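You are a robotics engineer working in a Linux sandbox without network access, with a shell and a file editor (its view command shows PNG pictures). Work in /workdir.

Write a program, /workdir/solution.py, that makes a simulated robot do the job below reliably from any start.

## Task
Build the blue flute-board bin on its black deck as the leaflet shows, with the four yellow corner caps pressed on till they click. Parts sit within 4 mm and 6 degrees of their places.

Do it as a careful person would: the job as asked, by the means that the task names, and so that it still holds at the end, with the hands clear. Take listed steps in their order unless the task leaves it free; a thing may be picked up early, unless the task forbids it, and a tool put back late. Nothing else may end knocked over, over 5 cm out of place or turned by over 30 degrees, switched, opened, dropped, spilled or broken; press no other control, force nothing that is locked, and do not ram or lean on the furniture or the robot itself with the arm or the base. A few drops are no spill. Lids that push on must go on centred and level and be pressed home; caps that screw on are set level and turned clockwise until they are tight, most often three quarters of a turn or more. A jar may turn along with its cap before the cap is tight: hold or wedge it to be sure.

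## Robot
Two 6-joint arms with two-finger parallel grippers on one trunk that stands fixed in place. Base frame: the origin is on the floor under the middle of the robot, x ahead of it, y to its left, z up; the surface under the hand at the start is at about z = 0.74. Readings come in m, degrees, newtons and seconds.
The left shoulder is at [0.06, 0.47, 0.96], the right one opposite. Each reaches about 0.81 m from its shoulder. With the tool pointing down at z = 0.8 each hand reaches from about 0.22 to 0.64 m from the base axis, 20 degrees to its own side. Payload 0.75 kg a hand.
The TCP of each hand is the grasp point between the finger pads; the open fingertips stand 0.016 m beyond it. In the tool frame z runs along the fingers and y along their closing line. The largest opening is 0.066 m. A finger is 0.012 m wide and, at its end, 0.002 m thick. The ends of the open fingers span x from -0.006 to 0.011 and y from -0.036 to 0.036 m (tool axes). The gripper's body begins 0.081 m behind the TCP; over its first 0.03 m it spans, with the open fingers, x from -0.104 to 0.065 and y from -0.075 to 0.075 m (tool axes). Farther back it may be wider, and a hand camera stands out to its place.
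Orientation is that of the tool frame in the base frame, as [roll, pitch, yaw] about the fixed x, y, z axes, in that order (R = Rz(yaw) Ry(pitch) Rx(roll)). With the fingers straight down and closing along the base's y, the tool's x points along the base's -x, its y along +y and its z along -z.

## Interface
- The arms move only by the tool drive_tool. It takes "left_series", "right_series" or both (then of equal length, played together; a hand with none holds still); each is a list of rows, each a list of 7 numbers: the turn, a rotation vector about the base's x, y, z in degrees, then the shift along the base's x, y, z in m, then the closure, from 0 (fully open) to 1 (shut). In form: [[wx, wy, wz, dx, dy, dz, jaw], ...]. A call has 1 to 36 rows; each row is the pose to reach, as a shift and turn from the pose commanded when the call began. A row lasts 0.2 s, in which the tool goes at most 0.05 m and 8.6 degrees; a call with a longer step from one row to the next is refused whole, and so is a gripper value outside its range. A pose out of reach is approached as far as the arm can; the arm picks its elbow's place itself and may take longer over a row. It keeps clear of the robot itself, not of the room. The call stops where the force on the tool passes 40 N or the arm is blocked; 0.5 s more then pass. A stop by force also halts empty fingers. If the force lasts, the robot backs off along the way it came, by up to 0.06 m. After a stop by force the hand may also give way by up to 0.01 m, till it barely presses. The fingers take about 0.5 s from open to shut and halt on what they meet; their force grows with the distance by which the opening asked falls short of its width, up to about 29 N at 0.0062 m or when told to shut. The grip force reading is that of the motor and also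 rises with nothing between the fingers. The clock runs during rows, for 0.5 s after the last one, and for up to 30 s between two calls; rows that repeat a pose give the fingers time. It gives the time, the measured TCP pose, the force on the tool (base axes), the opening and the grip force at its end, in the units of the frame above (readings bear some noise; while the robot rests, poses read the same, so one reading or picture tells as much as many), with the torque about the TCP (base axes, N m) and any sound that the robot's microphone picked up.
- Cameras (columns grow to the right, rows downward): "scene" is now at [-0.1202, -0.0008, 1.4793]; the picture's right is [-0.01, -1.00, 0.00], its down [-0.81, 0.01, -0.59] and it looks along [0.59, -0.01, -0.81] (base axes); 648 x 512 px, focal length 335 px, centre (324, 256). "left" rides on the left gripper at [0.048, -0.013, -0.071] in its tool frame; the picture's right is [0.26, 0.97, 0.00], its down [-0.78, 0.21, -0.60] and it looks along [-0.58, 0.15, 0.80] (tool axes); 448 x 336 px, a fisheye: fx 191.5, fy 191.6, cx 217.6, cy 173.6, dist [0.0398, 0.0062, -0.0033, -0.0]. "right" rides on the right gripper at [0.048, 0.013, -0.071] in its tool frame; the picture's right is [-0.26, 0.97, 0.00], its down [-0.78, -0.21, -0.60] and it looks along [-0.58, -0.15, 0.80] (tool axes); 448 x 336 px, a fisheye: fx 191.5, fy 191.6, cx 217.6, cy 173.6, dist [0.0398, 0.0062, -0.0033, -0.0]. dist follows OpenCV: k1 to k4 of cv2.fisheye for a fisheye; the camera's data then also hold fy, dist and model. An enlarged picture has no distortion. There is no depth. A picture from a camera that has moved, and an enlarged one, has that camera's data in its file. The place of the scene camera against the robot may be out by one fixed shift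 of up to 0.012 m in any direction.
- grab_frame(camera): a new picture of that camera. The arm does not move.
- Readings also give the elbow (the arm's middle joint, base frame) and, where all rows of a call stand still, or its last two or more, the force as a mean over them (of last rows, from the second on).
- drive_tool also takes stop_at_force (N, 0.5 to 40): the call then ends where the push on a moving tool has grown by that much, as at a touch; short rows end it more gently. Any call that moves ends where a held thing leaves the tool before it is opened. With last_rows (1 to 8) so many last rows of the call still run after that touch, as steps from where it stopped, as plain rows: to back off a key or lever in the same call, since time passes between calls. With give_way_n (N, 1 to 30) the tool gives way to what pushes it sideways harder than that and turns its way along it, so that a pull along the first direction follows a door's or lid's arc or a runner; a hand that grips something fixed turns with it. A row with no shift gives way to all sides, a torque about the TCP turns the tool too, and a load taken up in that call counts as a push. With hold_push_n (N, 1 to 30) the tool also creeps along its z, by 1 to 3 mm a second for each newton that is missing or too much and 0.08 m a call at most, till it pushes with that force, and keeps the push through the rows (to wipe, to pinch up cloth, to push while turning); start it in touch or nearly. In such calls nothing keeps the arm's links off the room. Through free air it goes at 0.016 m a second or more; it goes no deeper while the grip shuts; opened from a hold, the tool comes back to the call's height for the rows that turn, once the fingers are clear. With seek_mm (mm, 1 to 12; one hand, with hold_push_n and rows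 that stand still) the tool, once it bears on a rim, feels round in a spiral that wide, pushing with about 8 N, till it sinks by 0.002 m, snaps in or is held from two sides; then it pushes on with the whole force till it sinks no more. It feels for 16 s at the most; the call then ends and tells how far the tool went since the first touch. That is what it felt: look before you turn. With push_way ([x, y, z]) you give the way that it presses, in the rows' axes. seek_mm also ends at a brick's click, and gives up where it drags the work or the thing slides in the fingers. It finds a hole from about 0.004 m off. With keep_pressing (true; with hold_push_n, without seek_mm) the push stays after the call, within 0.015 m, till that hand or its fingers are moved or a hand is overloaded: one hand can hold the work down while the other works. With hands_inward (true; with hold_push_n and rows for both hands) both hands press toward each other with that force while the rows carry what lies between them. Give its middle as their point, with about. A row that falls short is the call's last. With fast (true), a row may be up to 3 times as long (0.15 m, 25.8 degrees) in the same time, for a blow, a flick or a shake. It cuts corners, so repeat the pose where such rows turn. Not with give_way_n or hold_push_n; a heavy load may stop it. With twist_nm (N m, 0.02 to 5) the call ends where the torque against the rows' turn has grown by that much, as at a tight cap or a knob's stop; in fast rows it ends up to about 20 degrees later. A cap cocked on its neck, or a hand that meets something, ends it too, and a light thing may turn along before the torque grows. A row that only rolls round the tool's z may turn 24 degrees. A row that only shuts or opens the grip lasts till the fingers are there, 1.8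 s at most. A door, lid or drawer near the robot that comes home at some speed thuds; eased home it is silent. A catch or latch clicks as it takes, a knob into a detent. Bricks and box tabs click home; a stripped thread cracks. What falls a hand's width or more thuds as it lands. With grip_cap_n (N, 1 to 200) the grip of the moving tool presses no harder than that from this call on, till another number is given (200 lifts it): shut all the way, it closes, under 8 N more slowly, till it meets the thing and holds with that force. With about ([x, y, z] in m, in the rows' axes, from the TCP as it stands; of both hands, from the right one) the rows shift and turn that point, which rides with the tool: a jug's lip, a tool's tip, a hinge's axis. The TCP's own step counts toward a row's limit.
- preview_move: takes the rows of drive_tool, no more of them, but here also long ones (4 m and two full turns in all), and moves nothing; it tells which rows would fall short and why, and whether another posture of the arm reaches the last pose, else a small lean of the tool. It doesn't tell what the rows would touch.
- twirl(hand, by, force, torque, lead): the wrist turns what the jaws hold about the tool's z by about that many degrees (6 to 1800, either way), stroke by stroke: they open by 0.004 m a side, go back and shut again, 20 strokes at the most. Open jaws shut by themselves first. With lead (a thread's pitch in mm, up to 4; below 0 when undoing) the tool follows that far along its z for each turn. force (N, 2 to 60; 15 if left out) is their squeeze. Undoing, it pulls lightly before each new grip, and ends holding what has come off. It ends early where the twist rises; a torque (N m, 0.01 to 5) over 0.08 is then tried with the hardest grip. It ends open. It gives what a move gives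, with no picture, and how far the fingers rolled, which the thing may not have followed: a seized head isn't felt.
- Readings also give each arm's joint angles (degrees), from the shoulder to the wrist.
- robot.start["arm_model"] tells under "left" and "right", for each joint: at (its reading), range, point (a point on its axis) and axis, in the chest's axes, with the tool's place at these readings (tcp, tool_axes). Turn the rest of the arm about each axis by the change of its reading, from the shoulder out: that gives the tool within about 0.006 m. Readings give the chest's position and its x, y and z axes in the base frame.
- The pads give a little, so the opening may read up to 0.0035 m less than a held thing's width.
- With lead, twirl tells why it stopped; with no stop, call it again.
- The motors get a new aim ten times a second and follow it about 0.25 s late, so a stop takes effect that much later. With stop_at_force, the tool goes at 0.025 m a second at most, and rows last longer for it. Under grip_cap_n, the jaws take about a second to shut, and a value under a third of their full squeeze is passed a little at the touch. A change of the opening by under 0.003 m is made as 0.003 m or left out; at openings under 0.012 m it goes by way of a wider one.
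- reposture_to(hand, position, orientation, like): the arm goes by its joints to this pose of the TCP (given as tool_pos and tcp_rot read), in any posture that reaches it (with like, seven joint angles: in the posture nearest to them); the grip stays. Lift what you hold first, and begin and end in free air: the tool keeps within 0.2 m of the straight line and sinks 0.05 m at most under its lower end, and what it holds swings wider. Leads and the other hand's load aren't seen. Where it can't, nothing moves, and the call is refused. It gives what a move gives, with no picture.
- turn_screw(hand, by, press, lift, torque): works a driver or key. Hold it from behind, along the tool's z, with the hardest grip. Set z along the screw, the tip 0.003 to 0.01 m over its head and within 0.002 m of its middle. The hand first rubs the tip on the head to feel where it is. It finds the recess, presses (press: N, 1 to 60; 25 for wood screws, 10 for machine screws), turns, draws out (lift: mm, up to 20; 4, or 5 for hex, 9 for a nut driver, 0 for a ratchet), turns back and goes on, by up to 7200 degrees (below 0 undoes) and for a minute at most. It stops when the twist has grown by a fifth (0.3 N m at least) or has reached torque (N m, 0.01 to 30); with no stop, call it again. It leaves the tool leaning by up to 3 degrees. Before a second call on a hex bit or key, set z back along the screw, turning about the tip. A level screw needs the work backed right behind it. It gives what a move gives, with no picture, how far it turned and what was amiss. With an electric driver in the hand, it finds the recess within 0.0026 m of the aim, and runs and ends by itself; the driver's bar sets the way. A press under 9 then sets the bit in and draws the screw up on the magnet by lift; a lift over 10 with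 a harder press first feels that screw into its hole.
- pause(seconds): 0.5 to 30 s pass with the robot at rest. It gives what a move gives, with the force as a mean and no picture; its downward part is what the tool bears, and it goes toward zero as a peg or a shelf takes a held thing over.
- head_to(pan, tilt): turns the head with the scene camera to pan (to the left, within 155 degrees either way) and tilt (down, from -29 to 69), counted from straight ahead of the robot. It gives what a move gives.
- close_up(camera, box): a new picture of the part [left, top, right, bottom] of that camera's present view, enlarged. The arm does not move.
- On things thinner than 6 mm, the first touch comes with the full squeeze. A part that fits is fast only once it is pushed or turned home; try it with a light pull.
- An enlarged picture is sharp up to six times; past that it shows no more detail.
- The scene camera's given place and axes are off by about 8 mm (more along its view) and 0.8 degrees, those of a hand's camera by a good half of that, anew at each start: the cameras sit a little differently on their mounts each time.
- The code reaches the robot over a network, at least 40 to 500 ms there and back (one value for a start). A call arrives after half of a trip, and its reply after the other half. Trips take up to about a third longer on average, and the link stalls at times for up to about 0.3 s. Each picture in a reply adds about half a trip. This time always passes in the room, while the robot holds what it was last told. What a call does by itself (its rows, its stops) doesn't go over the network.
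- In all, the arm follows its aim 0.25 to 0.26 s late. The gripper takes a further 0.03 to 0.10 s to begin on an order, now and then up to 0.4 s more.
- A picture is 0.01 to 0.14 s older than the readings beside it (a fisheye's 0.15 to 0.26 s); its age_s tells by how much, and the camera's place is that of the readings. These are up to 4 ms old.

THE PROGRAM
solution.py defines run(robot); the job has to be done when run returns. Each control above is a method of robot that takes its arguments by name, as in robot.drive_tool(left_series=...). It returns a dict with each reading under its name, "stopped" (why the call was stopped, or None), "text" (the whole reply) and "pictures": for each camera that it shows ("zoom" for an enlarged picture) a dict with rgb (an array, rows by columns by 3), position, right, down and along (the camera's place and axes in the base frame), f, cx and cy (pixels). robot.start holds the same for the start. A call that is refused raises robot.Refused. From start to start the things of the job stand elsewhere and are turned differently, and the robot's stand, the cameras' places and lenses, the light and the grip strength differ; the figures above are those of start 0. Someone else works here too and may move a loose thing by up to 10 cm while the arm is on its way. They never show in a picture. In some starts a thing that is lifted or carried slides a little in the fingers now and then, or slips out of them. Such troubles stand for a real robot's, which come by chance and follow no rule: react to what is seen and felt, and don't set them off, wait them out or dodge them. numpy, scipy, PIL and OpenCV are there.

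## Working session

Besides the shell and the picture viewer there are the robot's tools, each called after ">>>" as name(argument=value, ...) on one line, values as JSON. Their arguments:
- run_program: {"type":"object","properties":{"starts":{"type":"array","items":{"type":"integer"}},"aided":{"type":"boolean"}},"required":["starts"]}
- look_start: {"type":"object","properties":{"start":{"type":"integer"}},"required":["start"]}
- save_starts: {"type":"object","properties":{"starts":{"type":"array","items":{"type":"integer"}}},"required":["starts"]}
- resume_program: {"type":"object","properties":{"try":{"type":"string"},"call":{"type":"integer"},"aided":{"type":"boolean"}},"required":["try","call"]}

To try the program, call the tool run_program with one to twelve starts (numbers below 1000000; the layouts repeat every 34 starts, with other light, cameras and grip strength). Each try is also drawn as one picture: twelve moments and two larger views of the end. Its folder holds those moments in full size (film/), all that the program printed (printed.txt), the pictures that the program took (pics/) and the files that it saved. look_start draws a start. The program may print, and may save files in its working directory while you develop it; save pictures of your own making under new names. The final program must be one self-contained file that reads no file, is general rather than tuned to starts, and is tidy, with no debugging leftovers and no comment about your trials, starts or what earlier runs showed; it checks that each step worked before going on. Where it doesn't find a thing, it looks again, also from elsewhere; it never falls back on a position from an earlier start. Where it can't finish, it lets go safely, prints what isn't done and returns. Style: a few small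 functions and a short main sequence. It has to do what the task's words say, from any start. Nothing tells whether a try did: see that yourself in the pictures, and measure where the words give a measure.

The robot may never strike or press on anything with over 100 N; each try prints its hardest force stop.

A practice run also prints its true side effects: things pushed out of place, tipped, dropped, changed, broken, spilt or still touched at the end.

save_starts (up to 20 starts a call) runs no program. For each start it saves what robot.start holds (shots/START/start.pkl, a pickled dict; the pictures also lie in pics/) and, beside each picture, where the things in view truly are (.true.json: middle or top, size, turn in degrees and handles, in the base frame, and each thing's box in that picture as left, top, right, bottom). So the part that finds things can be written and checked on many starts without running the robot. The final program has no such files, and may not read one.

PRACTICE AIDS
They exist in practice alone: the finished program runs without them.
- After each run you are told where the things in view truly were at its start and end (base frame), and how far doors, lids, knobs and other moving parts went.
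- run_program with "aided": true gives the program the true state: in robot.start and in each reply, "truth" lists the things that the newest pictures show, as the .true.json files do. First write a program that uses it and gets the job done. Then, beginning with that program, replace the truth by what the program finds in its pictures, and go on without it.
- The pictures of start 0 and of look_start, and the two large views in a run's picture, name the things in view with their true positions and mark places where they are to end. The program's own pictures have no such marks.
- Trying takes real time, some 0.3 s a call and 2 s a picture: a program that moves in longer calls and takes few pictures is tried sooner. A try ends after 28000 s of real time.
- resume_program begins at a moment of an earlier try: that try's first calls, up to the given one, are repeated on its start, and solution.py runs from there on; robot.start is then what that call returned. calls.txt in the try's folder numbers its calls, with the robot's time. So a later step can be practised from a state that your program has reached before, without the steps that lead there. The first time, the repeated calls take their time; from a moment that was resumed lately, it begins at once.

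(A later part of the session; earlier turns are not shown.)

```bash
cd /workdir && cat src/a_geometry.py src/b_vision.py
```

```text
"""Builds the flute-board bin. Lengths are in millimetres and angles in degrees throughout."""
import itertools
from collections import namedtuple
from contextlib import suppress

import cv2
import numpy as np
from scipy.ndimage import maximum_filter1d
from scipy.sparse import csr_matrix
from scipy.sparse.csgraph import dijkstra
from scipy.spatial import ConvexHull, cKDTree
from scipy.spatial.transform import Rotation

inv, norm = np.linalg.inv, np.linalg.norm
TABLE = 740.0


class Trouble(Exception):
    """A step has not worked."""


# ---------------------------------------------------------------- poses

def stack(*values):
    return np.stack(np.broadcast_arrays(*values), -1).astype(float)


def pose(place=(0, 0, 0), turn=(0, 0, 0)):
    """A 4x4 pose from a place and a rotation vector, or an array of them from arrays."""
    place, turn = np.broadcast_arrays(place, np.radians(turn))
    T = np.zeros((*place.shape[:-1], 4, 4))
    T[..., :3, :3] = Rotation.from_rotvec(turn.reshape(-1, 3).copy()).as_matrix().reshape(*turn.shape, 3)
    T[..., :3, 3], T[..., 3, 3] = place, 1
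    return T


def shift(x=0.0, y=0.0, z=0.0):
    return pose(stack(x, y, z))


def spin(x=0.0, y=0.0, z=0.0):
    return pose(turn=stack(x, y, z))


def apply(T, points):
    return np.asarray(points, float) @ T[:3, :3].T + T[:3, 3]


def unit(vectors):
    return vectors / (norm(vectors, axis=-1, keepdims=True) + 1e-12)


def turn_between(A, B):
    """The rotation vector, in the base's axes, that takes pose A to pose B."""
    return Rotation.from_matrix(B[:3, :3] @ A[:3, :3].T).as_rotvec(degrees=True)


def heading(vector):
    return np.degrees(np.arctan2(vector[..., 1], vector[..., 0]))


def arccos(value):
    return np.degrees(np.arccos(np.clip(value, -1, 1)))


def placed(T, place):
    """The pose T, moved to another place."""
    T = T.copy()
    T[..., :3, 3] = place
    return T


def on_table(x, y, yaw):
    return pose(stack(x, y, TABLE), stack(0, 0, yaw))


# ---------------------------------------------------------------- shapes

def box(x, y, z):
    return np.array(list(itertools.product(x, y, z)), float)


def lathe(profile, sides=20):
    angles = np.arange(sides) * 2 * np.pi / sides
    return np.array([[r * np.cos(a), r * np.sin(a), z] for r, z in profile for a in angles])


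class Shape:
    """A union of convex pieces: `coloured` ones, `plain` ones that show only edges, and `bulk` that only hides things."""

    def __init__(self, coloured=(), plain=(), bulk=(), step=1.5):
        hulls = [ConvexHull(p) for p in [*coloured, *plain, *bulk]]
        self.planes = [np.unique(h.equations.round(6), axis=0) for h in hulls]
        self.pieces, self.coloured = [h.points for h in hulls], coloured
        self.corners = np.vstack(self.pieces)
        self.middle = (self.corners.min(0) + self.corners.max(0)) / 2
        self.radius = norm(self.corners - self.middle, axis=1).max()
        rows = np.array([[*row, k] for k in range(len(hulls) - len(bulk)) for row in self.edge_samples(hulls[k], step)])
        rows = rows.reshape(-1, 14)
        for k, planes in enumerate(self.planes):
            for a, b in ((6, 9), (9, 6)):
                beside = rows[:, :3] + 0.2 * rows[:, a:a + 3] - 0.1 * rows[:, b:b + 3]
                rows = rows[((beside @ planes[:, :3].T + planes[:, 3]).max(1) > 0) | (rows[:, 13] == k)]
        self.points, self.tangents, self.face1, self.face2 = (rows[:, k:k + 3] for k in (0, 3, 6, 9))
        self.spacing, self.has_colour = rows[:, 12], rows[:, 13] < len(coloured)

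    @staticmethod
    def edge_samples(hull, step):
        normals = hull.equations[:, :3]
        for i, j in np.ndindex(hull.neighbors.shape):
            other = hull.neighbors[i, j]
            if other > i and normals[i] @ normals[other] < 0.9999:
                a, b = hull.points[np.delete(hull.simplices[i], j)]
                count = max(1, round(norm(b - a) / step))
                for t in (np.arange(count) + 0.5) / count:
                    yield [*(a + (b - a) * t), *unit(b - a), *normals[i], *normals[other], norm(b - a) / count]

    def hides(self, eye, points):
        """Which of the points the shape hides from the eye."""
        rays = points - eye
        length = norm(rays, axis=1)
        along = np.clip(rays @ (self.middle - eye) / length ** 2, 0, 1)
        near = np.flatnonzero(norm(eye + rays * along[:, None] - self.middle, axis=1) < self.radius)
        hidden = np.zeros(len(points), bool)
        for planes in self.planes if len(near) else ():
            slope = planes[:, :3] @ rays[near].T + 1e-9
            cut = -(planes[:, :3] @ eye + planes[:, 3] + 0.05)[:, None] / slope
            enter, leave = np.where(slope < 0, cut, 0).max(0), np.where(slope > 0, cut, 1).min(0)
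            hidden[near] |= enter < np.minimum(leave, 1 - 0.3 / length[near])
        return hidden

    def skin(self, step):
        """Points spread over the faces."""
        points = box(*(np.linspace(a, b, int((b - a) / step) + 2) for a, b in zip(self.corners.min(0), self.corners.max(0))))
        depth = np.min([(points @ planes[:, :3].T + planes[:, 3]).max(1) for planes in self.planes], 0)
        return np.vstack([self.corners, points[(depth < 0.5) & (depth > -step)]])


def deck_shape():
    pieces = [box((-114.5, 114.5), (-84.5, 84.5), (0, 5.3))]
    for s in (1, -1):
        pieces += [box((-89.9, 89.9), (66.15 * s, 73.85 * s), (0, 27.5)),
                   box((96.15 * s, 103.85 * s), (-59.9, 59.9), (0, 27.5))]
    for sx, sy, s in itertools.product((1, -1), repeat=3):
        rim = ((-14.5, 14.5), (10.1 * s, 14.5 * s))
        pieces += [box(*sides, (0, 28)) + [100 * sx, 70 * sy, 0] for sides in (rim, rim[::-1])]
    clips = [box((3.6 * sx, 5.2 * sx), (39.4 * sy, 66.2 * sy), (0, 26)) for sx in (1, -1) for sy in (1, -1)]
    return Shape(pieces + clips)


def post_shape():
    """The grooves face +x and +y."""
    shaft = (22, 112)
    return Shape([box((-10, 4.7), (-10, 4.7), shaft), box((-10, 10), (-10, -2.35), shaft),
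                  box((-10, -2.35), (-10, 10), shaft), box((2.35, 10), (2.35, 10), shaft),
                  box((-9.75, 9.75), (-9.75, 9.75), (0, 22)), lathe([(3.9, 112), (3.9, 118), (2.8, 121)])], step=1)


def wall_shape(length, height):
    end = length / 2
    return Shape([np.vstack([box((-end, end), (-2, 2), (3, height)), box((3 - end, end - 3), (-2, 2), (0,))])])


def channel_shape(rest=np.eye(4)):
    """Its sides mirror what is round it, so only the pieces that lie on top count as coloured."""
    legs = [box((-89, 89), (2.3 * s, 6 * s), (3, 15)) for s in (1, -1)]
    feet = [np.vstack([box((-89, 89), (2.3 * s, 6 * s), (3,)), box((-89, 89), (4.3 * s, 6 * s), (0,))]) for s in (1, -1)]
    pieces = [apply(rest, piece) for piece in (box((-89, 89), (-6, 6), (14, 16)), *legs, *feet)]
    return Shape([p for p in pieces if p[:, 2].min() > 8], [p for p in pieces if p[:, 2].min() <= 8])


def cap_shape(rest=np.eye(4)):
    return Shape([apply(rest, lathe([(15, 0), (15, 13), (12, 16)], 32))], step=1)


def rack_shape():
    ribs = [box((-59.7, 59.7), (y + 3 * s, y + 11.5 * s), (0, 22)) for y in range(-100, 101, 50) for s in (1, -1)]
    return Shape([box((-59.7, 59.7), (-117, 117), (0, 7)), *ribs])


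def finger_shape(side):
    tip = np.vstack([box((-2.4, 7.4), (0.1, 1.8), (16.2,)), box((-19.1, 16.6), (4.75, 22.3), (-30,))])
    root = np.vstack([box((-19.5, 18), (4.5, 23), (-29,)), box((-27, 29), (4, 28), (-40, -54))])
    slide = box((-27, 22), (4, 28), (-54, -70))
    return Shape([tip * [1, side, 1]], bulk=[root * [1, side, 1], slide * [1, side, 1]], step=1)


FINGERS = [finger_shape(1), finger_shape(-1)]
GRIPPER = Shape(bulk=[box((-40, 28), (-78, 78), (-97, -68)), box((-45, 30), (-30, 30), (-215, -97)),
                      box((-128, -45), (-25, 25), (-136, -90))])
HAND_CAMERA = Shape(bulk=[box((-12, 12), (-12, 12), (-22, 0))])
PLATFORM = Shape(bulk=[box((-300, 160), (-620, 620), (810, 850))])
LINK = Shape(bulk=[box((-38, 38), (-38, 38), (-25, 325))])


class Body:
    """Something with a pose, which may ride on another body."""

    def __init__(self, name, shape=None, colour=None, local=None, parent=None):
        self.name, self.shape, self.colour, self.parent = name, shape, colour, parent
        self.local = np.eye(4) if local is None else local

    @property
    def T(self):
        return self.parent.T @ self.local if self.parent else self.local

    def ride_on(self, parent):
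        self.local = inv(parent.T) @ self.T if parent else self.T
        self.parent = parent

    def rides_on(self, other):
        return self is other or (self.parent is not None and self.parent.rides_on(other))



# ---------------------------------------------------------------- fitting shapes to pictures

ALIKE = ('black', 'grey', 'finger'), ('blue',), ('yellow',), ('brown',)
TABLE_COLOUR = np.array([180.0, 148.0, 104.0])


def ramp(value, zero, one):
    return np.clip((value - zero) / (one - zero), 0, 1)


def colour_masks(rgb):
    """How much each pixel of a picture, balanced on the table's colour, looks like each colour, from 0 to 1."""
    red, green, blue = cv2.split(cv2.GaussianBlur(rgb.astype(np.float32), (0, 0), 1) + 6)
    warmth, redness = np.log(red / blue), np.log(red / green)
    glare = ramp(np.log(green / blue), 0.48, 0.62) * ramp(green, 160, 190)  # yellow whose red is overexposed
    neutral = ramp(warmth, 0.4, 0.25) * ramp(warmth, -0.5, -0.3)
    wood = ramp(warmth, 0.35, 0.47) * ramp(warmth, 1.15, 0.95) * (1 - glare)
    dark_wood = ramp(redness, 0.21, 0.27) * ramp(green, 110, 90)
    return {'black': neutral * ramp(green, 130, 100), 'grey': neutral * ramp(green, 45, 65),
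            'blue': ramp(warmth, -0.2, -0.5), 'yellow': np.maximum(ramp(warmth, 0.95, 1.3), glare),
            'finger': ramp(cv2.max(red, blue), 76, 51), 'brown': wood * dark_wood,
            'table': wood * (1 - dark_wood) * ramp(green, 55, 75) * ramp(redness, 0.34, 0.28)}


class Camera(Body):
    def __init__(self, name, first, parent=None):
        axes = np.array([first['right'], first['down'], first['along']]).T
        super().__init__(name, local=pose(first['position'] * 1000, Rotation.from_matrix(axes).as_rotvec(degrees=True)))
        self.ride_on(parent)
        self.first = Picture(self, first)
        pixels = self.first.project(box(range(300, 640, 10), range(-500, 500, 10), (TABLE,)))
        colours = sample(self.first.rgb, pixels[None, self.first.shows(pixels)])[0].astype(float) + 6
        warm = colours[colours[:, 0] > 1.25 * colours[:, 2]]
        self.gains = TABLE_COLOUR / np.median(warm if len(warm) > 50 else [TABLE_COLOUR], axis=0)


class Picture:
    def __init__(self, camera, data):
        self.camera, self.rgb, self.dist = camera, data['rgb'], data.get('dist')
        self.focal = np.array([data['f'], data.get('fy', data['f'])])
        self.centre = np.array([data['cx'], data['cy']]) - 0.5
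        self.size = np.array(self.rgb.shape[1::-1])
        self.tones = cv2.GaussianBlur(10 * np.sqrt(self.rgb.astype(np.float32) + 4), (0, 0), 0.7)
        self.masks = {}

    def project(self, points):
        q = apply(inv(self.camera.T), points)
        if self.dist is None:
            return q[..., :2] / np.maximum(q[..., 2:], 1) * self.focal + self.centre
        angle = np.arctan2(norm(q[..., :2], axis=-1, keepdims=True), q[..., 2:])
        return unit(q[..., :2]) * angle * np.polyval([*self.dist[::-1], 1], angle ** 2) * self.focal + self.centre

    def shows(self, pixels):
        inside = ((pixels > 4) & (pixels < self.size - 5)).all(-1)
        return inside if self.dist is None else inside & (norm(pixels - self.centre, axis=-1) < 0.47 * self.size[0])

    def mask(self, colour):
        self.masks = self.masks or colour_masks(self.rgb * self.camera.gains)
        return self.masks[colour]


def sample(image, pixels, how=cv2.INTER_LINEAR):
    pixels = pixels.astype(np.float32)
    return cv2.remap(image, pixels[..., 0], pixels[..., 1], how, borderMode=cv2.BORDER_REPLICATE)


def hidden_by(bodies, eye, points):
    hidden = np.zeros(len(points), bool)
    for body in bodies:
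        back = inv(body.T)
        hidden[~hidden] = body.shape.hides(apply(back, eye), apply(back, points[~hidden]))
    return hidden


class Edges:
    """The edge samples of some bodies that a picture should show; with `outline`, only those against another colour."""

    def __init__(self, picture, bodies, solids, outline=False):
        self.picture, self.bodies = picture, bodies
        eye = picture.camera.T[:3, 3]
        rows = [self.facing(body, eye, outline) for body in bodies]
        owner = np.concatenate([np.full(len(r), k) for k, r in enumerate(rows)])
        points, tangents, outward = np.concatenate(rows).transpose(1, 0, 2)
        keep = ~hidden_by(solids, eye, points)
        for alike in ALIKE if outline else ():
            mine = keep & np.array([body.colour in alike for body in bodies])[owner]
            behind = eye + 4 * (points[mine] + 2 * outward[mine] - eye)
            keep[mine] = ~hidden_by([s for s in solids if s.colour in alike], eye, behind)
        pixels, keep = picture.project(points), np.flatnonzero(keep)
        keep = keep[np.unique(pixels[keep] // 4 @ [1, 1000], return_index=True)[1]]  # edges that coincide count once
        self.owner, self.points, self.pixels = owner[keep], points[keep], pixels[keep]
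        self.along = unit(self.drift(tangents[keep]))
        self.normals = self.along[:, ::-1] * [1, -1]
        scale = (self.drift(outward[keep]) * self.normals).sum(1)
        self.normals, self.scale = self.normals * np.sign(scale)[:, None], abs(scale)

    def facing(self, body, eye, outline):
        """Places, directions and outward normals of the samples on the body's near side, some pixels apart."""
        shape, T = body.shape, body.T
        sight = apply(inv(T), eye) - shape.points
        front1, front2 = (sight * shape.face1).sum(1) > 0, (sight * shape.face2).sum(1) > 0
        crease = front1 & ((shape.face1 * shape.face2).sum(1) < 0.9)
        pixels = self.picture.project(apply(T, shape.points))
        spacing = norm(self.picture.project(apply(T, shape.points + shape.tangents)) - pixels, axis=1) * shape.spacing
        sparse = np.arange(len(pixels)) * 0.618034 % 1 < spacing / 5
        outward = unit(np.cross(sight, shape.tangents))
        outward *= np.sign((outward * (shape.face1 + shape.face2)).sum(1))[:, None]
        rows = np.stack([apply(T, shape.points), shape.tangents @ T[:3, :3].T, outward @ T[:3, :3].T], 1)
        wanted = (front1 ^ front2) & shape.has_colour if outline else (front1 ^ front2) | crease
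        return rows[wanted & sparse & self.picture.shows(pixels)]

    def drift(self, directions):
        """Pixels moved for each millimetre."""
        return (self.picture.project(self.points + 0.01 * directions) - self.pixels) * 100

    def across(self, offsets):
        return self.pixels[:, None] + self.normals[:, None] * offsets[..., None]

    def colouring(self, spots):
        values = np.zeros(spots.shape[:2])
        for k in np.unique(self.owner):
            values[self.owner == k] = sample(self.picture.mask(self.bodies[k].colour), spots[self.owner == k])
        return values

    def colour_ends(self, reach):
        """Pixel offsets, up to `reach` millimetres away, at which each body's colour ends, and how clearly."""
        offsets = np.clip(reach * self.scale / 24, 0.5, 4)[:, None] * np.arange(-28, 29)
        total = np.cumsum(self.colouring(self.across(offsets)), 1)
        drop = (2 * total[:, 4:-4] - total[:, :-8] - total[:, 8:]) / 4
        found, strength = peaks(drop, (offsets[:, 4:-4] + offsets[:, 5:-3]) / 2)
        return found, ramp(strength, 0.2, 0.6)

    def contrasts(self, reach):
        """Pixel offsets, up to `reach` millimetres away, at which the picture has an edge, and how clearly."""
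        count = int(np.clip(2 * reach * np.median(self.scale), 8, 40))
        step = np.clip(reach * self.scale / count, 0.5, 3)[:, None]
        offsets = step * np.arange(-count, count + 1)
        spots = self.across(offsets)
        profile = sum(sample(self.picture.tones, spots + k * self.along[:, None], cv2.INTER_CUBIC) for k in (-2, 0, 2)) / 3
        found, strength = peaks(norm(profile[:, 2:] - profile[:, :-2], axis=2), offsets[:, 1:-1])
        return found, ramp(strength / np.tanh(0.8 * step), 4, 16) * (0.5 + 0.5 * self.colouring(self.across(found - 2)))

    def slopes(self, free):
        """How the samples move across their edges with the six pose numbers of each free body."""
        slope = np.stack([(self.drift(axis) * self.normals).sum(1) for axis in np.eye(3)], 1)
        columns = []
        for body in free:
            T = body.T
            sign = np.array([b.rides_on(body) for b in self.bodies], float) - self.picture.camera.rides_on(body)
            push = slope * sign[self.owner, None]
            columns += [push @ T[:3, :3], np.radians(np.cross(self.points - T[:3, 3], push)) @ T[:3, :3]]
        return np.hstack(columns)


def peaks(values, offsets):
    """The offsets and heights of the four best peaks in each row."""
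    crest = values * (values >= maximum_filter1d(values, 7))
    best = np.argsort(-crest[:, 1:-1] * (1.3 - abs(np.linspace(-1, 1, values.shape[1] - 2))))[:, :4] + 1
    before, top, after = (np.take_along_axis(values, best + k, 1) for k in (-1, 0, 1))
    fraction = np.clip((before - after) / np.minimum(before - 2 * top + after, -1e-6) / 2, -0.5, 0.5)
    return offsets[:, :1] + (best + fraction) * np.diff(offsets[:, :2]), np.take_along_axis(crest, best, 1)


def best_match(slopes, found, strength, blurs, now, starts):
    """Robust least squares from several starts, in units of the doubts; the best result and each sample's match."""
    x = starts
    for blur in blurs:
        misses = found - ((x - now) @ slopes.T)[..., None]
        match = strength / (1 + (misses / blur[..., None]) ** 2) ** 2
        pick = match.argmax(2)[..., None]
        miss, match = (np.take_along_axis(a, pick, 2)[..., 0] for a in (misses, match))
        best = (match.sum(1) - (x ** 2).sum(1)).argmax()
        weighted = slopes.T * (match / blur ** 2 / 4)[:, None]
        x = x + np.linalg.solve(weighted @ slopes + np.eye(len(now)), weighted @ miss[..., None] - x[..., None])[..., 0]
    return x[best], (abs(miss[best]) < 0.8) & (match[best] > 0.08)


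def fit(pictures, bodies, free, solids, reach=0):
    """Moves the free bodies till the edges of `bodies` lie on those in the pictures.

    `free` gives each one's doubt as six numbers (three shifts, three turns, in its own axes). With a `reach`,
    colours that far off are sought first. Returns for each body how many of its edge samples match, of how many.
    """
    first, doubts = [body.local for body in free], np.concatenate(list(free.values())).astype(float)
    x, hits, owner, random = np.zeros(len(doubts)), np.zeros(0), np.zeros(0), np.random.default_rng(0)
    by_colour = [(True, reach * part, 12) for part in (1, 0.6, 0.3) if reach]
    for outline, span, count in by_colour + [(False, 9, 16), (False, 9, 24), (False, 3, 12), (False, 0, 1)]:
        views = [edges for edges in (Edges(p, bodies, solids, outline) for p in pictures) if len(edges.owner)]
        if not views:
            continue
        columns = [(e.slopes(free) * doubts, e.scale, e.owner, *(e.colour_ends(span) if outline else e.contrasts(span)))
                   for e in views]
        slopes, scale, owner, found, strength = (np.concatenate(column) for column in zip(*columns))
        widths = span * scale * np.linspace(1 if outline else 0.15, 1, count)[:, None]
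        blurs = [np.hypot(part * widths, 2 if outline else 0.8) for part in (0.6, 0.4, 0.25, 0.12, 0.06, 0, 0)]
        coarse = slopes / (25 * scale[:, None] + 10)
        looseness = np.linalg.cholesky(inv(coarse.T @ coarse + np.eye(len(x))))
        starts = x + random.normal(size=(count, len(x))) @ looseness.T * np.linspace(0, 1.5, count)[:, None]
        x, hits = best_match(slopes, found, strength, blurs[:5] if outline else blurs, x, starts)
        for body, local, change in zip(free, first, (x * doubts).reshape(-1, 6)):
            body.local = local @ pose(change[:3], change[3:])
    return {body: (hits[owner == k].sum(), (owner == k).sum()) for k, body in enumerate(bodies)}


def share(matches, *bodies):
    hits, count = np.sum([matches[body] for body in bodies], 0)
    return hits / (count + 10)
```

```bash
cd /workdir && cat src/c_arms.py src/d_parts.py
```

```text
# ---------------------------------------------------------------- arms

UPPER_ARM, FOREARM, HAND = 305.8, 300.0, 199.7
SAG = np.array([0, -1.52, -0.38, 0, -0.05, 0])
FRICTION = np.array([0.14, 1.22, 0.32, 0.18, 0.23, 0.18])
STIFFNESS = np.array([5.2, 5.2, 5.2, 2, 2, 2])  # N m for each degree
STRETCH = 597.0  # from shoulder to wrist
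FOLD = np.array([0, -1, 1.85, 0, -0.85, 0])  # draws the hand in at the same height
OPENING, CEILING = 66.0, TABLE + 150


def grip_pose(towards=0.0, lean=0.0):
    """Fingers down with the camera behind them as seen along the heading `towards`, leaning ahead by `lean`."""
    return spin(z=towards) @ spin(y=180 - lean)


class Arm:
    def __init__(self, rig, side):
        self.rig, self.side = rig, side
        self.shoulder = 1000 * (np.array(rig.reply['chest position']) + rig.reply['arm_model'][side]['point'][1])
        self.error, self.closure = np.eye(4), 0.0
        self.learnt, self.command, self.anchored = np.zeros((2, 6)), None, False
        self.hand = Body(side + ' hand', GRIPPER, 'black')
        self.grip = Body('grip', parent=self.hand)
        self.fingers = [Body('finger', shape, 'finger', parent=self.hand) for shape in FINGERS]
        self.links = [Body('link', LINK, 'black'), Body('link', LINK, 'black')]
        self.update(rig.reply)
        self.camera = Camera(side, rig.reply['pictures'][side], self.hand)
        self.solids = [*self.links, self.hand, *self.fingers, Body('camera', HAND_CAMERA, 'black', parent=self.camera)]

    def update(self, reply):
        turn = Rotation.from_euler('xyz', reply[self.side + '_tcp_rot'], degrees=True).as_rotvec(degrees=True)
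        self.reading = pose(1000 * np.array(reply[self.side + '_tool_pos']), turn)
        self.joints = self.inverse(self.reading)
        self.opening = 1000 * reply[self.side + '_opening']
        self.force = np.array(reply[self.side + '_ft_force'])
        self.hand.local = self.corrected(self.reading, self.error)
        for finger, side in zip(self.fingers, (1, -1)):
            finger.local = shift(y=side * self.opening / 2)
        self.links[0].local, self.links[1].local = self.forward(self.joints)[:2]

    def forward(self, q):
        """Poses of the upper arm, the forearm and the tool."""
        turns = spin(y=q * [0, 1, 1, 0, 1, 0], z=q * [1, 0, 0, 1, 0, 1])
        upper = placed(turns[0] @ turns[1], self.shoulder)
        fore = placed(upper @ turns[2], apply(upper, (0, 0, UPPER_ARM)))
        wrist = placed(fore @ turns[3] @ turns[4] @ turns[5], apply(fore, (0, 0, FOREARM)))
        return upper, fore, placed(wrist, apply(wrist, (0, 0, HAND)))

    def wrist(self, T):
        return T[..., :3, 3] - HAND * T[..., :3, 2] - self.shoulder

    def inverse(self, T):
        wrist = self.wrist(T)
        span = norm(wrist, axis=-1)
        bend = arccos((span ** 2 - UPPER_ARM ** 2 - FOREARM ** 2) / (2 * UPPER_ARM * FOREARM))
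        rise = arccos(wrist[..., 2] / span) - arccos((span ** 2 + UPPER_ARM ** 2 - FOREARM ** 2) / (2 * UPPER_ARM * span))
        R = spin(y=-rise - bend) @ spin(z=-heading(wrist)) @ T
        return stack(heading(wrist), rise, bend, heading(R[..., 2]), arccos(R[..., 2, 2]), heading(R[..., 2, :2] * [-1, 1]))

    def own_axes(self, T):
        return pose(T[..., :3, 3], stack(0, 0, heading(T[..., :3, 3] - self.shoulder)))

    def corrected(self, T, error):
        """Applies an error of the readings, which is kept in axes that turn with the arm."""
        axes = self.own_axes(T)
        return axes @ error @ inv(axes) @ T

    def learn(self):
        """Takes the hand's fitted pose as the truth behind the present reading."""
        axes = self.own_axes(self.reading)
        self.error = inv(axes) @ self.hand.local @ inv(self.reading) @ axes

    def joints_for(self, T):
        """Joint angles that put the hand at T, leaning it where the arm is too short."""
        aim = self.corrected(T, inv(self.error))
        aim = aim @ inv(self.corrected(aim, self.error)) @ T
        out = aim[:3, 3] - self.shoulder
        lean = arccos(aim[:3, 2] @ unit(out)) - arccos((out @ out + HAND ** 2 - STRETCH ** 2) / (2 * HAND * norm(out)))
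        return self.inverse(placed(pose(turn=unit(np.cross(aim[:3, 2], out)) * max(lean, 0)) @ aim, aim[:3, 3]))

    def line(self, T, speed):
        """Joint angles, row by row, that take the tool straight to T."""
        start, end = self.joints, self.joints_for(T)
        steps = [self.forward(q)[2] for q in np.linspace(start, end, 9)]
        a, b = steps[0][:3, 3], steps[-1][:3, 3]
        turn = 8 * max(norm(turn_between(A, B)) for A, B in zip(steps, steps[1:]))
        count = int(max(norm(b - a) / speed, turn / min(6.5, speed / 2))) + 1
        return [self.inverse(placed(self.forward(start + (end - start) * t)[2], a + (b - a) * t))
                for t in np.linspace(0, 1, count + 1)[1:]]

    def load_at(self, T):
        """The corners of the hand and of what it holds, with the hand at T."""
        return apply(T @ inv(self.hand.T), corners_of(*self.solids[2:], *self.rig.on(self.grip)))

    def clear(self, T):
        """T, raised so that the hand and what it holds pass over everything on the table."""
        return shift(z=max(0, CEILING - self.load_at(T)[:, 2].min())) @ T

    def swing(self, T):
        """Joint angles, row by row, that turn evenly to T.

        The shoulder lifts where the hand would dip, and the arm folds on the way if it would sweep what stands at the back.
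        """
        end, room, tried = self.joints_for(T), grown(self.rig.room * (MAP_POINTS[..., 0] > 500), 30), []
        count = int(norm((end - self.joints) * [2, 2, 1.5, 1, 1, 1]) / 9) + 2
        for fold in range(0, min(25, count), 6):
            path = np.linspace(self.joints, end, count) + np.outer(np.sin(np.linspace(0, np.pi, count)), fold * FOLD)
            rubbing = 0
            for q in path:
                tool = self.corrected(self.forward(q)[2], self.error)
                q[1] -= np.degrees((self.clear(tool) - tool)[2, 3] / norm(tool[:3, 3] - self.shoulder))
                points = self.load_at(self.clear(tool))
                rubbing += max(0, (TABLE + read(room, points) - points[:, 2]).max())
            tried.append((rubbing + fold, fold, path[1:]))
        return min(tried)[2]

    def trail(self, q, way):
        """By how much each joint stays behind its command as it turns that way."""
        weight = np.ones(6)
        weight[1] = (UPPER_ARM * np.sin(np.radians(q[1])) + FOREARM * np.sin(np.radians(q[1] + q[2]))) / 500
        return (SAG + way * FRICTION) * weight + self.learnt[0] + way * self.learnt[1]

    def play(self, commands, free=False):
        """Commands one set of joint angles after the other; tells whether all were played."""
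        for first in range(0, len(commands), 30):
            poses = [self.forward(q)[2] for q in commands[first:first + 30]]
            rows = [[*turn_between(self.command, T), *(T - self.command)[:3, 3] / 1000, self.closure] for T in poses]
            reply = self.rig.drive(**{self.side + '_series': rows + rows[-1:]}, fast=True)
            self.command = poses[-1]
            if reply['stopped'] or 'out of reach' in reply['text']:
                self.command, self.anchored = self.forward(self.joints + SAG)[2], False
                if reply['stopped'] and (free or 'left the tool' in reply['text']):
                    raise Trouble(f'the {self.side} arm has stopped: {reply["stopped"]}')
                return False
        return True

    def follow(self, path, free=True):
        """Leads each joint along the path by what it trails; in `free` air it learns how much that is."""
        self.learnt *= self.anchored * np.exp(-norm((self.forward(path[-1])[2] - self.reading)[:3, 3]) / 300)
        lead, last, way, commands = self.inverse(self.command) - self.joints, self.joints, np.zeros(6), []
        for q in path:
            moving = abs(q - last) > 0.04
            way, last = np.where(moving, np.sign(q - last), way), np.where(moving, q, last)
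            commands.append(q + np.where(way, self.trail(q, way), lead))
        if self.play(commands, free) and free:
            self.learnt = np.clip(self.learnt + (path[-1] - self.joints) * [0.35 * abs(way), 0.25 * way], -1, 1)
        if free and norm((self.forward(path[-1])[2] - self.reading)[:3, 3]) > 40:
            raise Trouble(f'the {self.side} arm is held up')

    def move(self, T, speed=40, free=True):
        self.follow(self.line(T, speed), free)

    def press(self, force):
        """Pushes straight down with that force through the joints' springs, then eases off."""
        heights = np.array([self.forward(self.joints + step)[2][2, 3] for step in np.eye(7, 6) / 10])
        levers = np.degrees(heights[6] - heights[:6]) / 100
        lead, slack = self.inverse(self.command) - self.joints, self.joints + self.trail(self.joints, np.clip(levers * 20, -1, 1))
        if self.play([slack + part * force * levers / STIFFNESS for part in (0.2, 0.4, 0.6, 0.8, 1, 1)]):
            self.play([self.joints + lead])

    def anchor(self):
        """Commands the present pose outright, which is needed at the start and after a stop."""
        if not self.anchored:
            self.command = self.forward(self.joints + SAG)[2]
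            angles = Rotation.from_matrix(self.command[:3, :3]).as_euler('xyz', degrees=True)
            self.rig.take(self.rig.robot.reposture_to(
                hand=self.side, position=list(self.command[:3, 3] / 1000), orientation=list(angles)))
            self.anchored = True

    def settle(self, T, within=1.5, tries=4):
        """Moves to T and corrects till the tool is that near it."""
        for _ in range(tries):
            self.move(T, 15)
            if norm(self.hand.T[:3, 3] - T[:3, 3]) < within and norm(turn_between(self.hand.T, T)) < 1:
                break

    def open_to(self, width):
        self.closure = float(np.clip(1 - width / OPENING, 0, 1))
        self.rig.drive(**{self.side + '_series': [[0, 0, 0, 0, 0, 0, self.closure]] * 2})


class Rig:
    """The robot with its cameras, and the things it knows of."""

    def __init__(self, robot):
        self.robot, self.reply, self.things = robot, robot.start, []
        self.floor, self.room = None, np.zeros(MAP_SHAPE)
        self.begun, self.clicked, self.failed = False, False, []
        self.platform = Body('platform', PLATFORM, 'black')
        self.scene = Camera('scene', robot.start['pictures']['scene'])
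        self.arms = self.left, self.right = Arm(self, 'left'), Arm(self, 'right')

    def take(self, reply):
        self.reply, self.clicked = reply, self.clicked or any(sound in reply['text'] for sound in ('click', 'snap'))
        for arm in self.arms:
            arm.update(reply)
        return reply

    def drive(self, **arguments):
        return self.take(self.robot.drive_tool(**arguments))

    def all(self, kind):
        return [thing for thing in self.things if thing.kind.proper is kind]

    def seated(self, kind):
        return [part for part in self.all(kind) if part.seat is not None]

    @property
    def deck(self):
        return self.all(DECK)[0]

    def holder(self, thing):
        return next((arm for arm in self.arms if thing.parent is arm.grip), None)

    def on(self, base):
        """The things that ride on the base, after the base itself."""
        return sorted((thing for thing in self.things if thing.rides_on(base)), key=lambda thing: thing is not base)

    def loose(self):
        return [thing for thing in self.things if thing.kind.holds and not thing.parent]

    def solids(self):
        return [*self.things, self.platform, *self.left.solids, *self.right.solids]

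    def picture(self, camera, points=None, margin=12):
        """A new picture: the whole view, or an enlargement round the points."""
        if points is None:
            return Picture(camera, self.robot.grab_frame(camera=camera.name)['pictures'][camera.name])
        size = camera.first.size
        pixels = np.clip(camera.first.project(points), 0, size)
        shape = size / size[0] if camera is self.scene else np.ones(2)
        half = shape * np.clip(((np.ptp(pixels, axis=0) / 2 + margin) / shape).max(), size[0] / 12, size[1] / 2 - 1)
        middle = np.clip((pixels.min(0) + pixels.max(0)) / 2, half, size - half)
        corners = [int(v) for v in (*(middle - half), *(middle + half))]
        return Picture(camera, self.robot.close_up(camera=camera.name, box=corners)['pictures']['zoom'])

    def fit(self, pictures, bodies, free, reach=0):
        matches = fit(pictures, bodies, free, self.solids(), reach)
        self.accept({})
        return matches

    def accept(self, poses):
        """Gives the bodies these poses, and learns from the hands' poses how far their readings are out."""
        for body, local in poses.items():
            body.local = local
        for arm in self.arms:
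            arm.learn()



# ---------------------------------------------------------------- the parts

def grasps(heights, headings, leans, offsets=(0,), aside=0):
    """Poses of the tool on a part, each with what it costs: the first height, lean and offset are best."""
    return [(spin(z=towards) @ shift(offset, aside, height) @ grip_pose(0, lean),
             abs(height - heights[0]) / 8 + abs(lean - leans[0]) / 15 + abs(offset - offsets[0]) / 30)
            for height, towards, lean, offset in itertools.product(heights, headings, leans, offsets)]


def pinches(*arguments):
    """Grasps that place the very ends of the fingers, for a part that is low or narrow."""
    return [(shift(z=3 * abs(grasp[2, 0])) @ grasp @ shift(-2.5, 0, -10), cost) for grasp, cost in grasps(*arguments)]


class Kind:
    """A kind of thing. `width` is what the jaws close on, `holds` are for carrying it and `handles` for dragging
    the deck by it, `gates` are the heights over its seat where it enters something, and `twins` how many of its turns are alike."""

    def __init__(self, name, shape, colour, width=0.0, holds=(), handles=(), gates=(), twins=1, tilts=(0,)):
        self.name, self.shape, self.colour, self.width = name, shape, colour, width
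        self.holds, self.handles, self.gates, self.tilts = holds, handles, gates, tilts
        self.twins = spin(z=np.arange(twins) * 360 / twins)
        self.foot = shape.corners[shape.corners[:, 2] < 1]
        self.proper, self.rest = self, np.eye(4)

    def fallen(self, rest, shaper, width, holds, twins):
        """This kind as it lies after a fall; `rest` is the part's own pose in the axes of the table under it."""
        kind = Kind(self.name, shaper(rest), self.colour, width, holds, gates=self.gates, twins=twins, tilts=self.tilts)
        kind.proper, kind.rest = self, rest
        return kind


ALONG, ACROSS, TILTS = (0, 180), (90, 270), (0, 6, -6, 12, -12, 18, -18, 26, -26)
SILLS = [grasp for side in (1, -1) for grasp in grasps([27], ALONG, (10, 30, 45), (-50,), 70 * side)
         + grasps([27], ACROSS, (10, 30, 45), (-25,), 100 * side)]
DECK = Kind('deck', deck_shape(), 'black', 7.7, handles=SILLS, twins=2)
STAND = Kind('stand', Shape([box((-110, 110), (-30, 30), (0, 24))]), 'brown')
RACK = Kind('rack', rack_shape(), 'brown')
POST = Kind('post', post_shape(), 'grey', 20, pinches([81, 97], ALONG + ACROSS, (10, 0, 20, 30, 45, 60, 70)),
            pinches([88], ALONG + ACROSS, (10, 40)), gates=[23])
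LONG_WALL = Kind('long wall', wall_shape(189, 87), 'blue', 4, grasps([72], ALONG, (10, 0, 20, 30), (0, -20, -40)),
                 grasps([81], ALONG, (10, 30), (-35,)), gates=[90], twins=2, tilts=TILTS)
SHORT_WALL = Kind('short wall', wall_shape(129, 89.5), 'blue', 4, grasps([84], ALONG, (10, 0, 20, 30), (0, -15)),
                  grasps([84], ALONG, (10, 30), (-10,)), gates=[90], twins=2, tilts=TILTS)
DIVIDER = Kind('divider', SHORT_WALL.shape, 'blue', 4, SHORT_WALL.holds, gates=[110, 22], twins=2, tilts=TILTS)
CHANNEL = Kind('channel', channel_shape(), 'grey', 12,
               pinches([9], ALONG, (10, 0, 20, 30, 40, -15), (-10, 10, -35)), gates=[16], twins=2, tilts=TILTS)
CAP = Kind('cap', cap_shape(), 'yellow', 30,
           pinches([9], range(0, 360, 30), (10, 0, 20, 30, 40, 48, -12, -25)), gates=[9], twins=12)
ON_BACK, ON_SIDE = shift(z=16) @ spin(x=180), shift(0, 8, 6) @ spin(x=90)
OFF_CENTRE = pinches([9], ALONG, (20, 10, 30, 40), (-40,))
CHANNEL_ON_BACK = CHANNEL.fallen(ON_BACK, channel_shape, 12, OFF_CENTRE, 2)
CHANNEL_ON_SIDE = CHANNEL.fallen(ON_SIDE, channel_shape, 16, OFF_CENTRE, 1)
CAP_ON_BACK = CAP.fallen(ON_BACK, cap_shape, 30, CAP.holds, 12)
POSTURES = {CHANNEL: [(CHANNEL, 0), (CHANNEL_ON_BACK, 0), (CHANNEL_ON_SIDE, 0), (CHANNEL_ON_SIDE, 180)],
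            CAP: [(CAP, 0), (CAP_ON_BACK, 0)]}

CORNERS = shift([-100, 100, 100, -100], [-70, -70, 70, 70]) @ spin(z=[0, 90, 180, 270])
STEPS = [(POST, CORNERS @ shift(z=5.9)),
         (LONG_WALL, shift(0, [-70, 70], 28)),
         (SHORT_WALL, shift([-100, 100], 0, 28) @ spin(z=90)),
         (DIVIDER, shift([0], 0, 5.9) @ spin(z=90)),
         (CHANNEL, shift(0, [-70, 70], 102)),
         (CAP, CORNERS @ shift(z=117.9))]
LOADS = {STAND: [(POST, shift(x, 0, 6)) for x in (-82.5, -27.5, 27.5, 82.5)],
         RACK: list(zip([DIVIDER, SHORT_WALL, SHORT_WALL, LONG_WALL, LONG_WALL], shift(0, range(-100, 101, 50), 8)))}
COUNTS = {RACK: 1, DECK: 1, STAND: 1, CAP: 4, CHANNEL: 2}


class Thing(Body):
    def __init__(self, kind, local=None, parent=None):
        super().__init__(kind.name, kind.shape, kind.colour, local, parent)
        self.kind, self.seat = kind, None

    def become(self, kind, local):
        self.kind, self.shape, self.local = kind, kind.shape, local


def corners_of(*bodies):
    return np.vstack([apply(body.T, body.shape.corners) for body in bodies])
```

```bash
cd /workdir && cat src/e_maps.py src/f_survey.py
```

```text
# ---------------------------------------------------------------- maps of the table

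CELL, MAP_CORNER, MAP_SHAPE = 2.0, np.array([60, -700]), (720, 480)  # rows run along y, columns along x


def cells(points):
    return np.int32((points[..., :2] - MAP_CORNER) / CELL + 0.5)


def read(chart, points):
    column, row = np.moveaxis(cells(points), -1, 0)
    return chart[row.clip(0, MAP_SHAPE[0] - 1), column.clip(0, MAP_SHAPE[1] - 1)]


def spread(poses, points):
    """The points as they lie under each of the poses."""
    return points @ np.swapaxes(poses[..., :3, :3], -1, -2) + poses[..., None, :3, 3]


def grown(chart, by):
    size = 2 * int(by / CELL) + 1
    return cv2.dilate(chart.astype(np.float32), cv2.getStructuringElement(cv2.MORPH_ELLIPSE, (size, size)))


def distances(mask):
    return CELL * cv2.distanceTransform(np.uint8(~mask), cv2.DIST_L2, 5).clip(0, 500)


def relief(things):
    """How high the things stand over each cell, with a margin round them."""
    heights = np.zeros(MAP_SHAPE, np.float32)
    for piece in sorted((apply(t.T, piece) for t in things for piece in t.shape.pieces), key=lambda p: p[:, 2].max()):
        cv2.fillConvexPoly(heights, cv2.convexHull(cells(piece)), piece[:, 2].max() - TABLE)
    return grown(heights, 4)


# ---------------------------------------------------------------- finding things

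COLOURS = 'table', 'black', 'grey', 'blue', 'yellow', 'brown'
MAP_POINTS = stack(*np.meshgrid(*(a + CELL * np.arange(n) for a, n in zip(MAP_CORNER, MAP_SHAPE[::-1]))), TABLE)
SCENE_DOUBT, LYING_DOUBT = (8, 8, 12, 0.8, 0.8, 0.8), (4, 4, 0.3, 0.1, 0.1, 2)
STORED_DOUBTS = {STAND: (1.5, 1, 0.3, 0.7, 0.7, 2), RACK: (1.5, 0.7, 0.3, 3, 0.4, 1)}
FOUND = 0.4


class TopView:
    """The colours in some pictures of one camera, laid out on the map of the table."""

    def __init__(self, pictures):
        self.camera, self.eye = pictures[0].camera, pictures[0].camera.T[:3, 3]
        rgb, self.unseen = np.zeros((*MAP_SHAPE, 3)), np.ones(MAP_SHAPE, bool)
        for picture in pictures:
            pixels = picture.project(MAP_POINTS)
            shown = picture.shows(pixels)
            rgb[shown], self.unseen[shown] = sample(picture.rgb, pixels)[shown] * picture.camera.gains, False
        self.masks = colour_masks(rgb)

    def paint(self, bodies, whole=True):
        """Where the bodies appear, each with the number of its colour."""
        labels = np.zeros(MAP_SHAPE, np.uint8)
        for body in sorted(bodies, key=lambda b: (b.parent is not None, -norm(b.T[:3, 3] - self.eye))):
            T, number = body.T, COLOURS.index(body.colour) if body.colour in COLOURS else 1
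            for piece in body.shape.pieces if whole else body.shape.coloured:
                rays = apply(T, piece) - self.eye
                spots = self.eye + rays * (TABLE - self.eye[2]) / np.minimum(rays[:, 2:], -10)
                if rays[:, 2].mean() < -20:
                    cv2.fillConvexPoly(labels, cv2.convexHull(cells(spots)), number)
        return labels

    def evidence(self, others):
        """For each colour, what a cell counts inside a thing's outline; for the table's, what it counts round it."""
        platform = self.paint([body for body in others if body.shape is PLATFORM])
        unknown = self.unseen | (grown(self.paint(others), 2) + grown(platform, 8) > 0)
        inside = [np.where(unknown, 0.25, self.masks[colour]) for colour in COLOURS[1:]]
        shaded = MAP_POINTS[..., 0] < 200  # by the robot's platform
        return np.float32([np.where(unknown | shaded, -0.15, self.masks['table'] - 1), *inside])

    def match(self, evidence, group, T, reach):
        """The best score of a group, whose first member carries the rest, within reach of T, and where that is."""
        before, group[0].local = group[0].local, T
        labels, group[0].local = self.paint(group, whole=False), before
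        outline = cv2.dilate(labels, np.ones((9, 9)))
        x, y, width, height = cv2.boundingRect(outline)
        labels, outline = (a[y:y + height, x:x + width] for a in (labels, outline))
        steps, scores, inside = int(reach / CELL), np.zeros((1, 1), np.float32), np.count_nonzero(labels)
        ring = np.count_nonzero(outline) - inside
        for number in np.unique(labels[outline > 0]):
            weight = 1 / inside if number else np.clip(1 / inside, 0.5 / ring, 1.4 / ring)
            window = cv2.getRectSubPix(evidence[number], (width + 2 * steps, height + 2 * steps),
                                       (x + (width - 1) / 2, y + (height - 1) / 2))
            scores = scores + weight * cv2.matchTemplate(window, np.float32((outline > 0) & (labels == number)), cv2.TM_CCORR)
        _, score, _, where = cv2.minMaxLoc(scores)
        return score, shift(*(np.array(where) - steps) * CELL * 0.95) @ T

    def search(self, evidence, group, places, reach):
        """The best match of a group within reach of the places; of turns that look alike, the nearest to its own."""
        half = 180 / len(group[0].kind.twins)
        yaws = heading(group[0].T[:3, 0]) + np.arange(-half, half, 8)
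        found = [self.match(evidence, group, on_table(x, y, yaw), reach) for x, y, _ in places for yaw in yaws]
        for step in (3, 1):
            best = sorted(found, key=lambda match: -match[0])[:step]
            found = [self.match(evidence, group, T @ spin(z=k * step), 10 * step) for _, T in best for k in range(-2, 3)]
        return max(found, key=lambda match: match[0], default=(0, None))


def doubts(rig, things):
    free = [thing for thing in things if thing.parent is not rig.deck and not rig.holder(thing)]
    return {thing: STORED_DOUBTS[thing.parent.kind] if thing.parent else LYING_DOUBT for thing in free}


def follow_moves(rig, view):
    """Finds the things that have been moved."""
    for thing in [thing for thing in rig.things if not thing.parent]:
        group = rig.on(thing)
        evidence = view.evidence([solid for solid in rig.solids() if solid not in group])
        here = view.match(evidence, group, thing.T, 2)[0]
        score, T = view.search(evidence, group, [thing.T[:3, 3]], 130)
        if score > max(FOUND, here + 0.06):
            thing.local = T


def missing(rig):
    return [kind for kind, count in COUNTS.items() for _ in range(count - len(rig.all(kind)))]


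def ground(rig):
    """Where small things may lie: not beside the table, under the robot's platform or on what stands at the back."""
    middle = (abs(MAP_POINTS[..., 0] - 350) < 200) & (rig.floor.mean(1, keepdims=True) > 0.1)
    return middle | cv2.morphologyEx(np.uint8(rig.floor), cv2.MORPH_CLOSE, np.ones((31, 31)))


def find_posture(rig, camera, part):
    """Finds which way up a small part lies; in doubt it is taken to be upright."""
    picture, here, tried = rig.picture(camera, corners_of(part), 10), part.local, []
    for (kind, turn), aside in itertools.product(POSTURES[part.kind], box((0, -12, 12), (0, -8, 8), (0,))):
        part.become(kind, here @ pose(aside, (0, 0, turn)))
        hits, count = rig.fit([picture], [part], {part: LYING_DOUBT})[part]
        tried.append((2 * hits - count * (0.9 if kind is kind.proper else 1), -len(tried), kind, part.local))
    part.become(*max(tried)[2:])


def find_missing(rig, view, kinds=COUNTS):
    """Adds what the view shows of the things that are not known. Once the work has begun, they may have fallen."""
    for kind in [*kinds, CHANNEL_ON_SIDE] if rig.begun else kinds:
        while kind.proper in missing(rig):
            first, evidence = Thing(kind), view.evidence(rig.solids())
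            evidence[1:] *= ground(rig) if kind.holds else 1
            group = [first, *(Thing(part, place, first) for part, place in LOADS.get(kind, ()))]
            reach = 90 if kind in LOADS else 310
            places = box(np.arange(170 + reach, 790, 2 * reach), np.arange(reach - 620, 700, 2 * reach), (0,))
            likely = read(distances(evidence[COLOURS.index(kind.colour)] > 0.8), places) < 1.5 * reach
            score, T = view.search(evidence, group, places[likely], reach)
            if score < FOUND:
                break
            first.become(kind.proper, T)
            rig.things += group
            if first.kind in POSTURES and rig.begun:
                find_posture(rig, view.camera, first)


def chart_room(rig, view):
    """Maps the free top of the table, and what rises round it: the robot's platform, the leaflet and the room's walls."""
    top = np.uint8((view.masks['table'] > 0.3) | (grown(view.paint(rig.things), 8) > 0))
    top = cv2.morphologyEx(cv2.morphologyEx(top, cv2.MORPH_CLOSE, np.ones((7, 7))), cv2.MORPH_OPEN, np.ones((21, 21)))
    labels = cv2.connectedComponents(top)[1]
    rig.floor = labels == read(labels, rig.deck.T[:3, 3])
    front = MAP_POINTS[0, int(np.median(rig.floor[200:-200].argmax(1))), 0]
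    rig.platform.local = shift(np.clip(0.85 * (front - 209), -25, 25))
    behind = distances(rig.floor | (MAP_POINTS[..., 0] < 620))
    beside = (grown(rig.floor, 20).max(1, keepdims=True) == 0) & (MAP_POINTS[..., 0] > 380)
    rig.room = np.max([3 * behind, np.float32(600) * beside, relief([rig.platform])], 0)


def groove_darkness(rig, picture, T):
    """How much darker than its flanks a groove on the +x side of a post at T would be; a little if it is hidden."""
    marks = np.vstack([box((7, 8.5), (-1, 0, 1), (112.1,)), box((10.1,), (0,), range(60, 110, 10))])
    rows = np.stack([apply(T, marks + [0, y, 0]) for y in (0, 5.5, -5.5)])
    seen = ~hidden_by(rig.solids(), picture.camera.T[:3, 3], rows.reshape(-1, 3)).reshape(3, -1).any(0)
    groove, *flanks = sample(picture.tones, picture.project(rows)).mean(2)
    return np.mean([*(1 - groove / np.minimum(*flanks))[seen], 0.08])


def orient_posts(rig, picture, posts):
    """Turns each post's model so that its grooves lie on the two darkest sides; tells whether any had to be turned."""
    first, tried = {post: post.local for post in posts}, {post: [] for post in posts}
    for angle in (0, 90, 180, 270):
        rig.accept({post: first[post] @ spin(z=angle) for post in posts})
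        rig.fit([picture], posts, doubts(rig, posts))
        for post in posts:
            tried[post].append((sum(groove_darkness(rig, picture, post.T @ spin(z=a)) for a in (0, 90)), angle, post.local))
    best = {post: max(tried[post]) for post in posts}
    rig.accept({post: best[post][2] for post in posts})
    return any(angle for _, angle, _ in best.values())


def place_scene_camera(rig, pictures):
    """Corrects the scene camera's pose by the large things, whose sizes are known, and maps the table."""
    find_missing(rig, TopView(pictures), (RACK, DECK, STAND))
    if len(rig.things) < 12:
        raise Trouble('the deck, the stand or the rack is not to be seen')
    for reach in (10, 0):
        rig.fit(pictures, rig.things, {rig.scene: SCENE_DOUBT, **doubts(rig, rig.things)}, reach)
    view = TopView(pictures)
    chart_room(rig, view)
    find_missing(rig, view)
    chart_room(rig, view)


def survey(rig):
    """Brings all that is known of the table up to date from the scene camera."""
    pictures = [rig.picture(rig.scene, box((200, 800), (y - 210, y + 210), (TABLE,)), 0) for y in (-400, 0, 400)]
    if rig.floor is None:
        place_scene_camera(rig, pictures)
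    view = TopView(pictures)
    follow_moves(rig, view)
    find_missing(rig, view)
    lying = [thing for thing in rig.things if not rig.holder(thing)]
    rig.fit(pictures, lying, doubts(rig, lying), 6)
    posts = [post for post in rig.all(POST) if post.parent in rig.all(STAND)]
    if posts:
        orient_posts(rig, rig.picture(rig.scene, corners_of(*posts), 4), posts)
```

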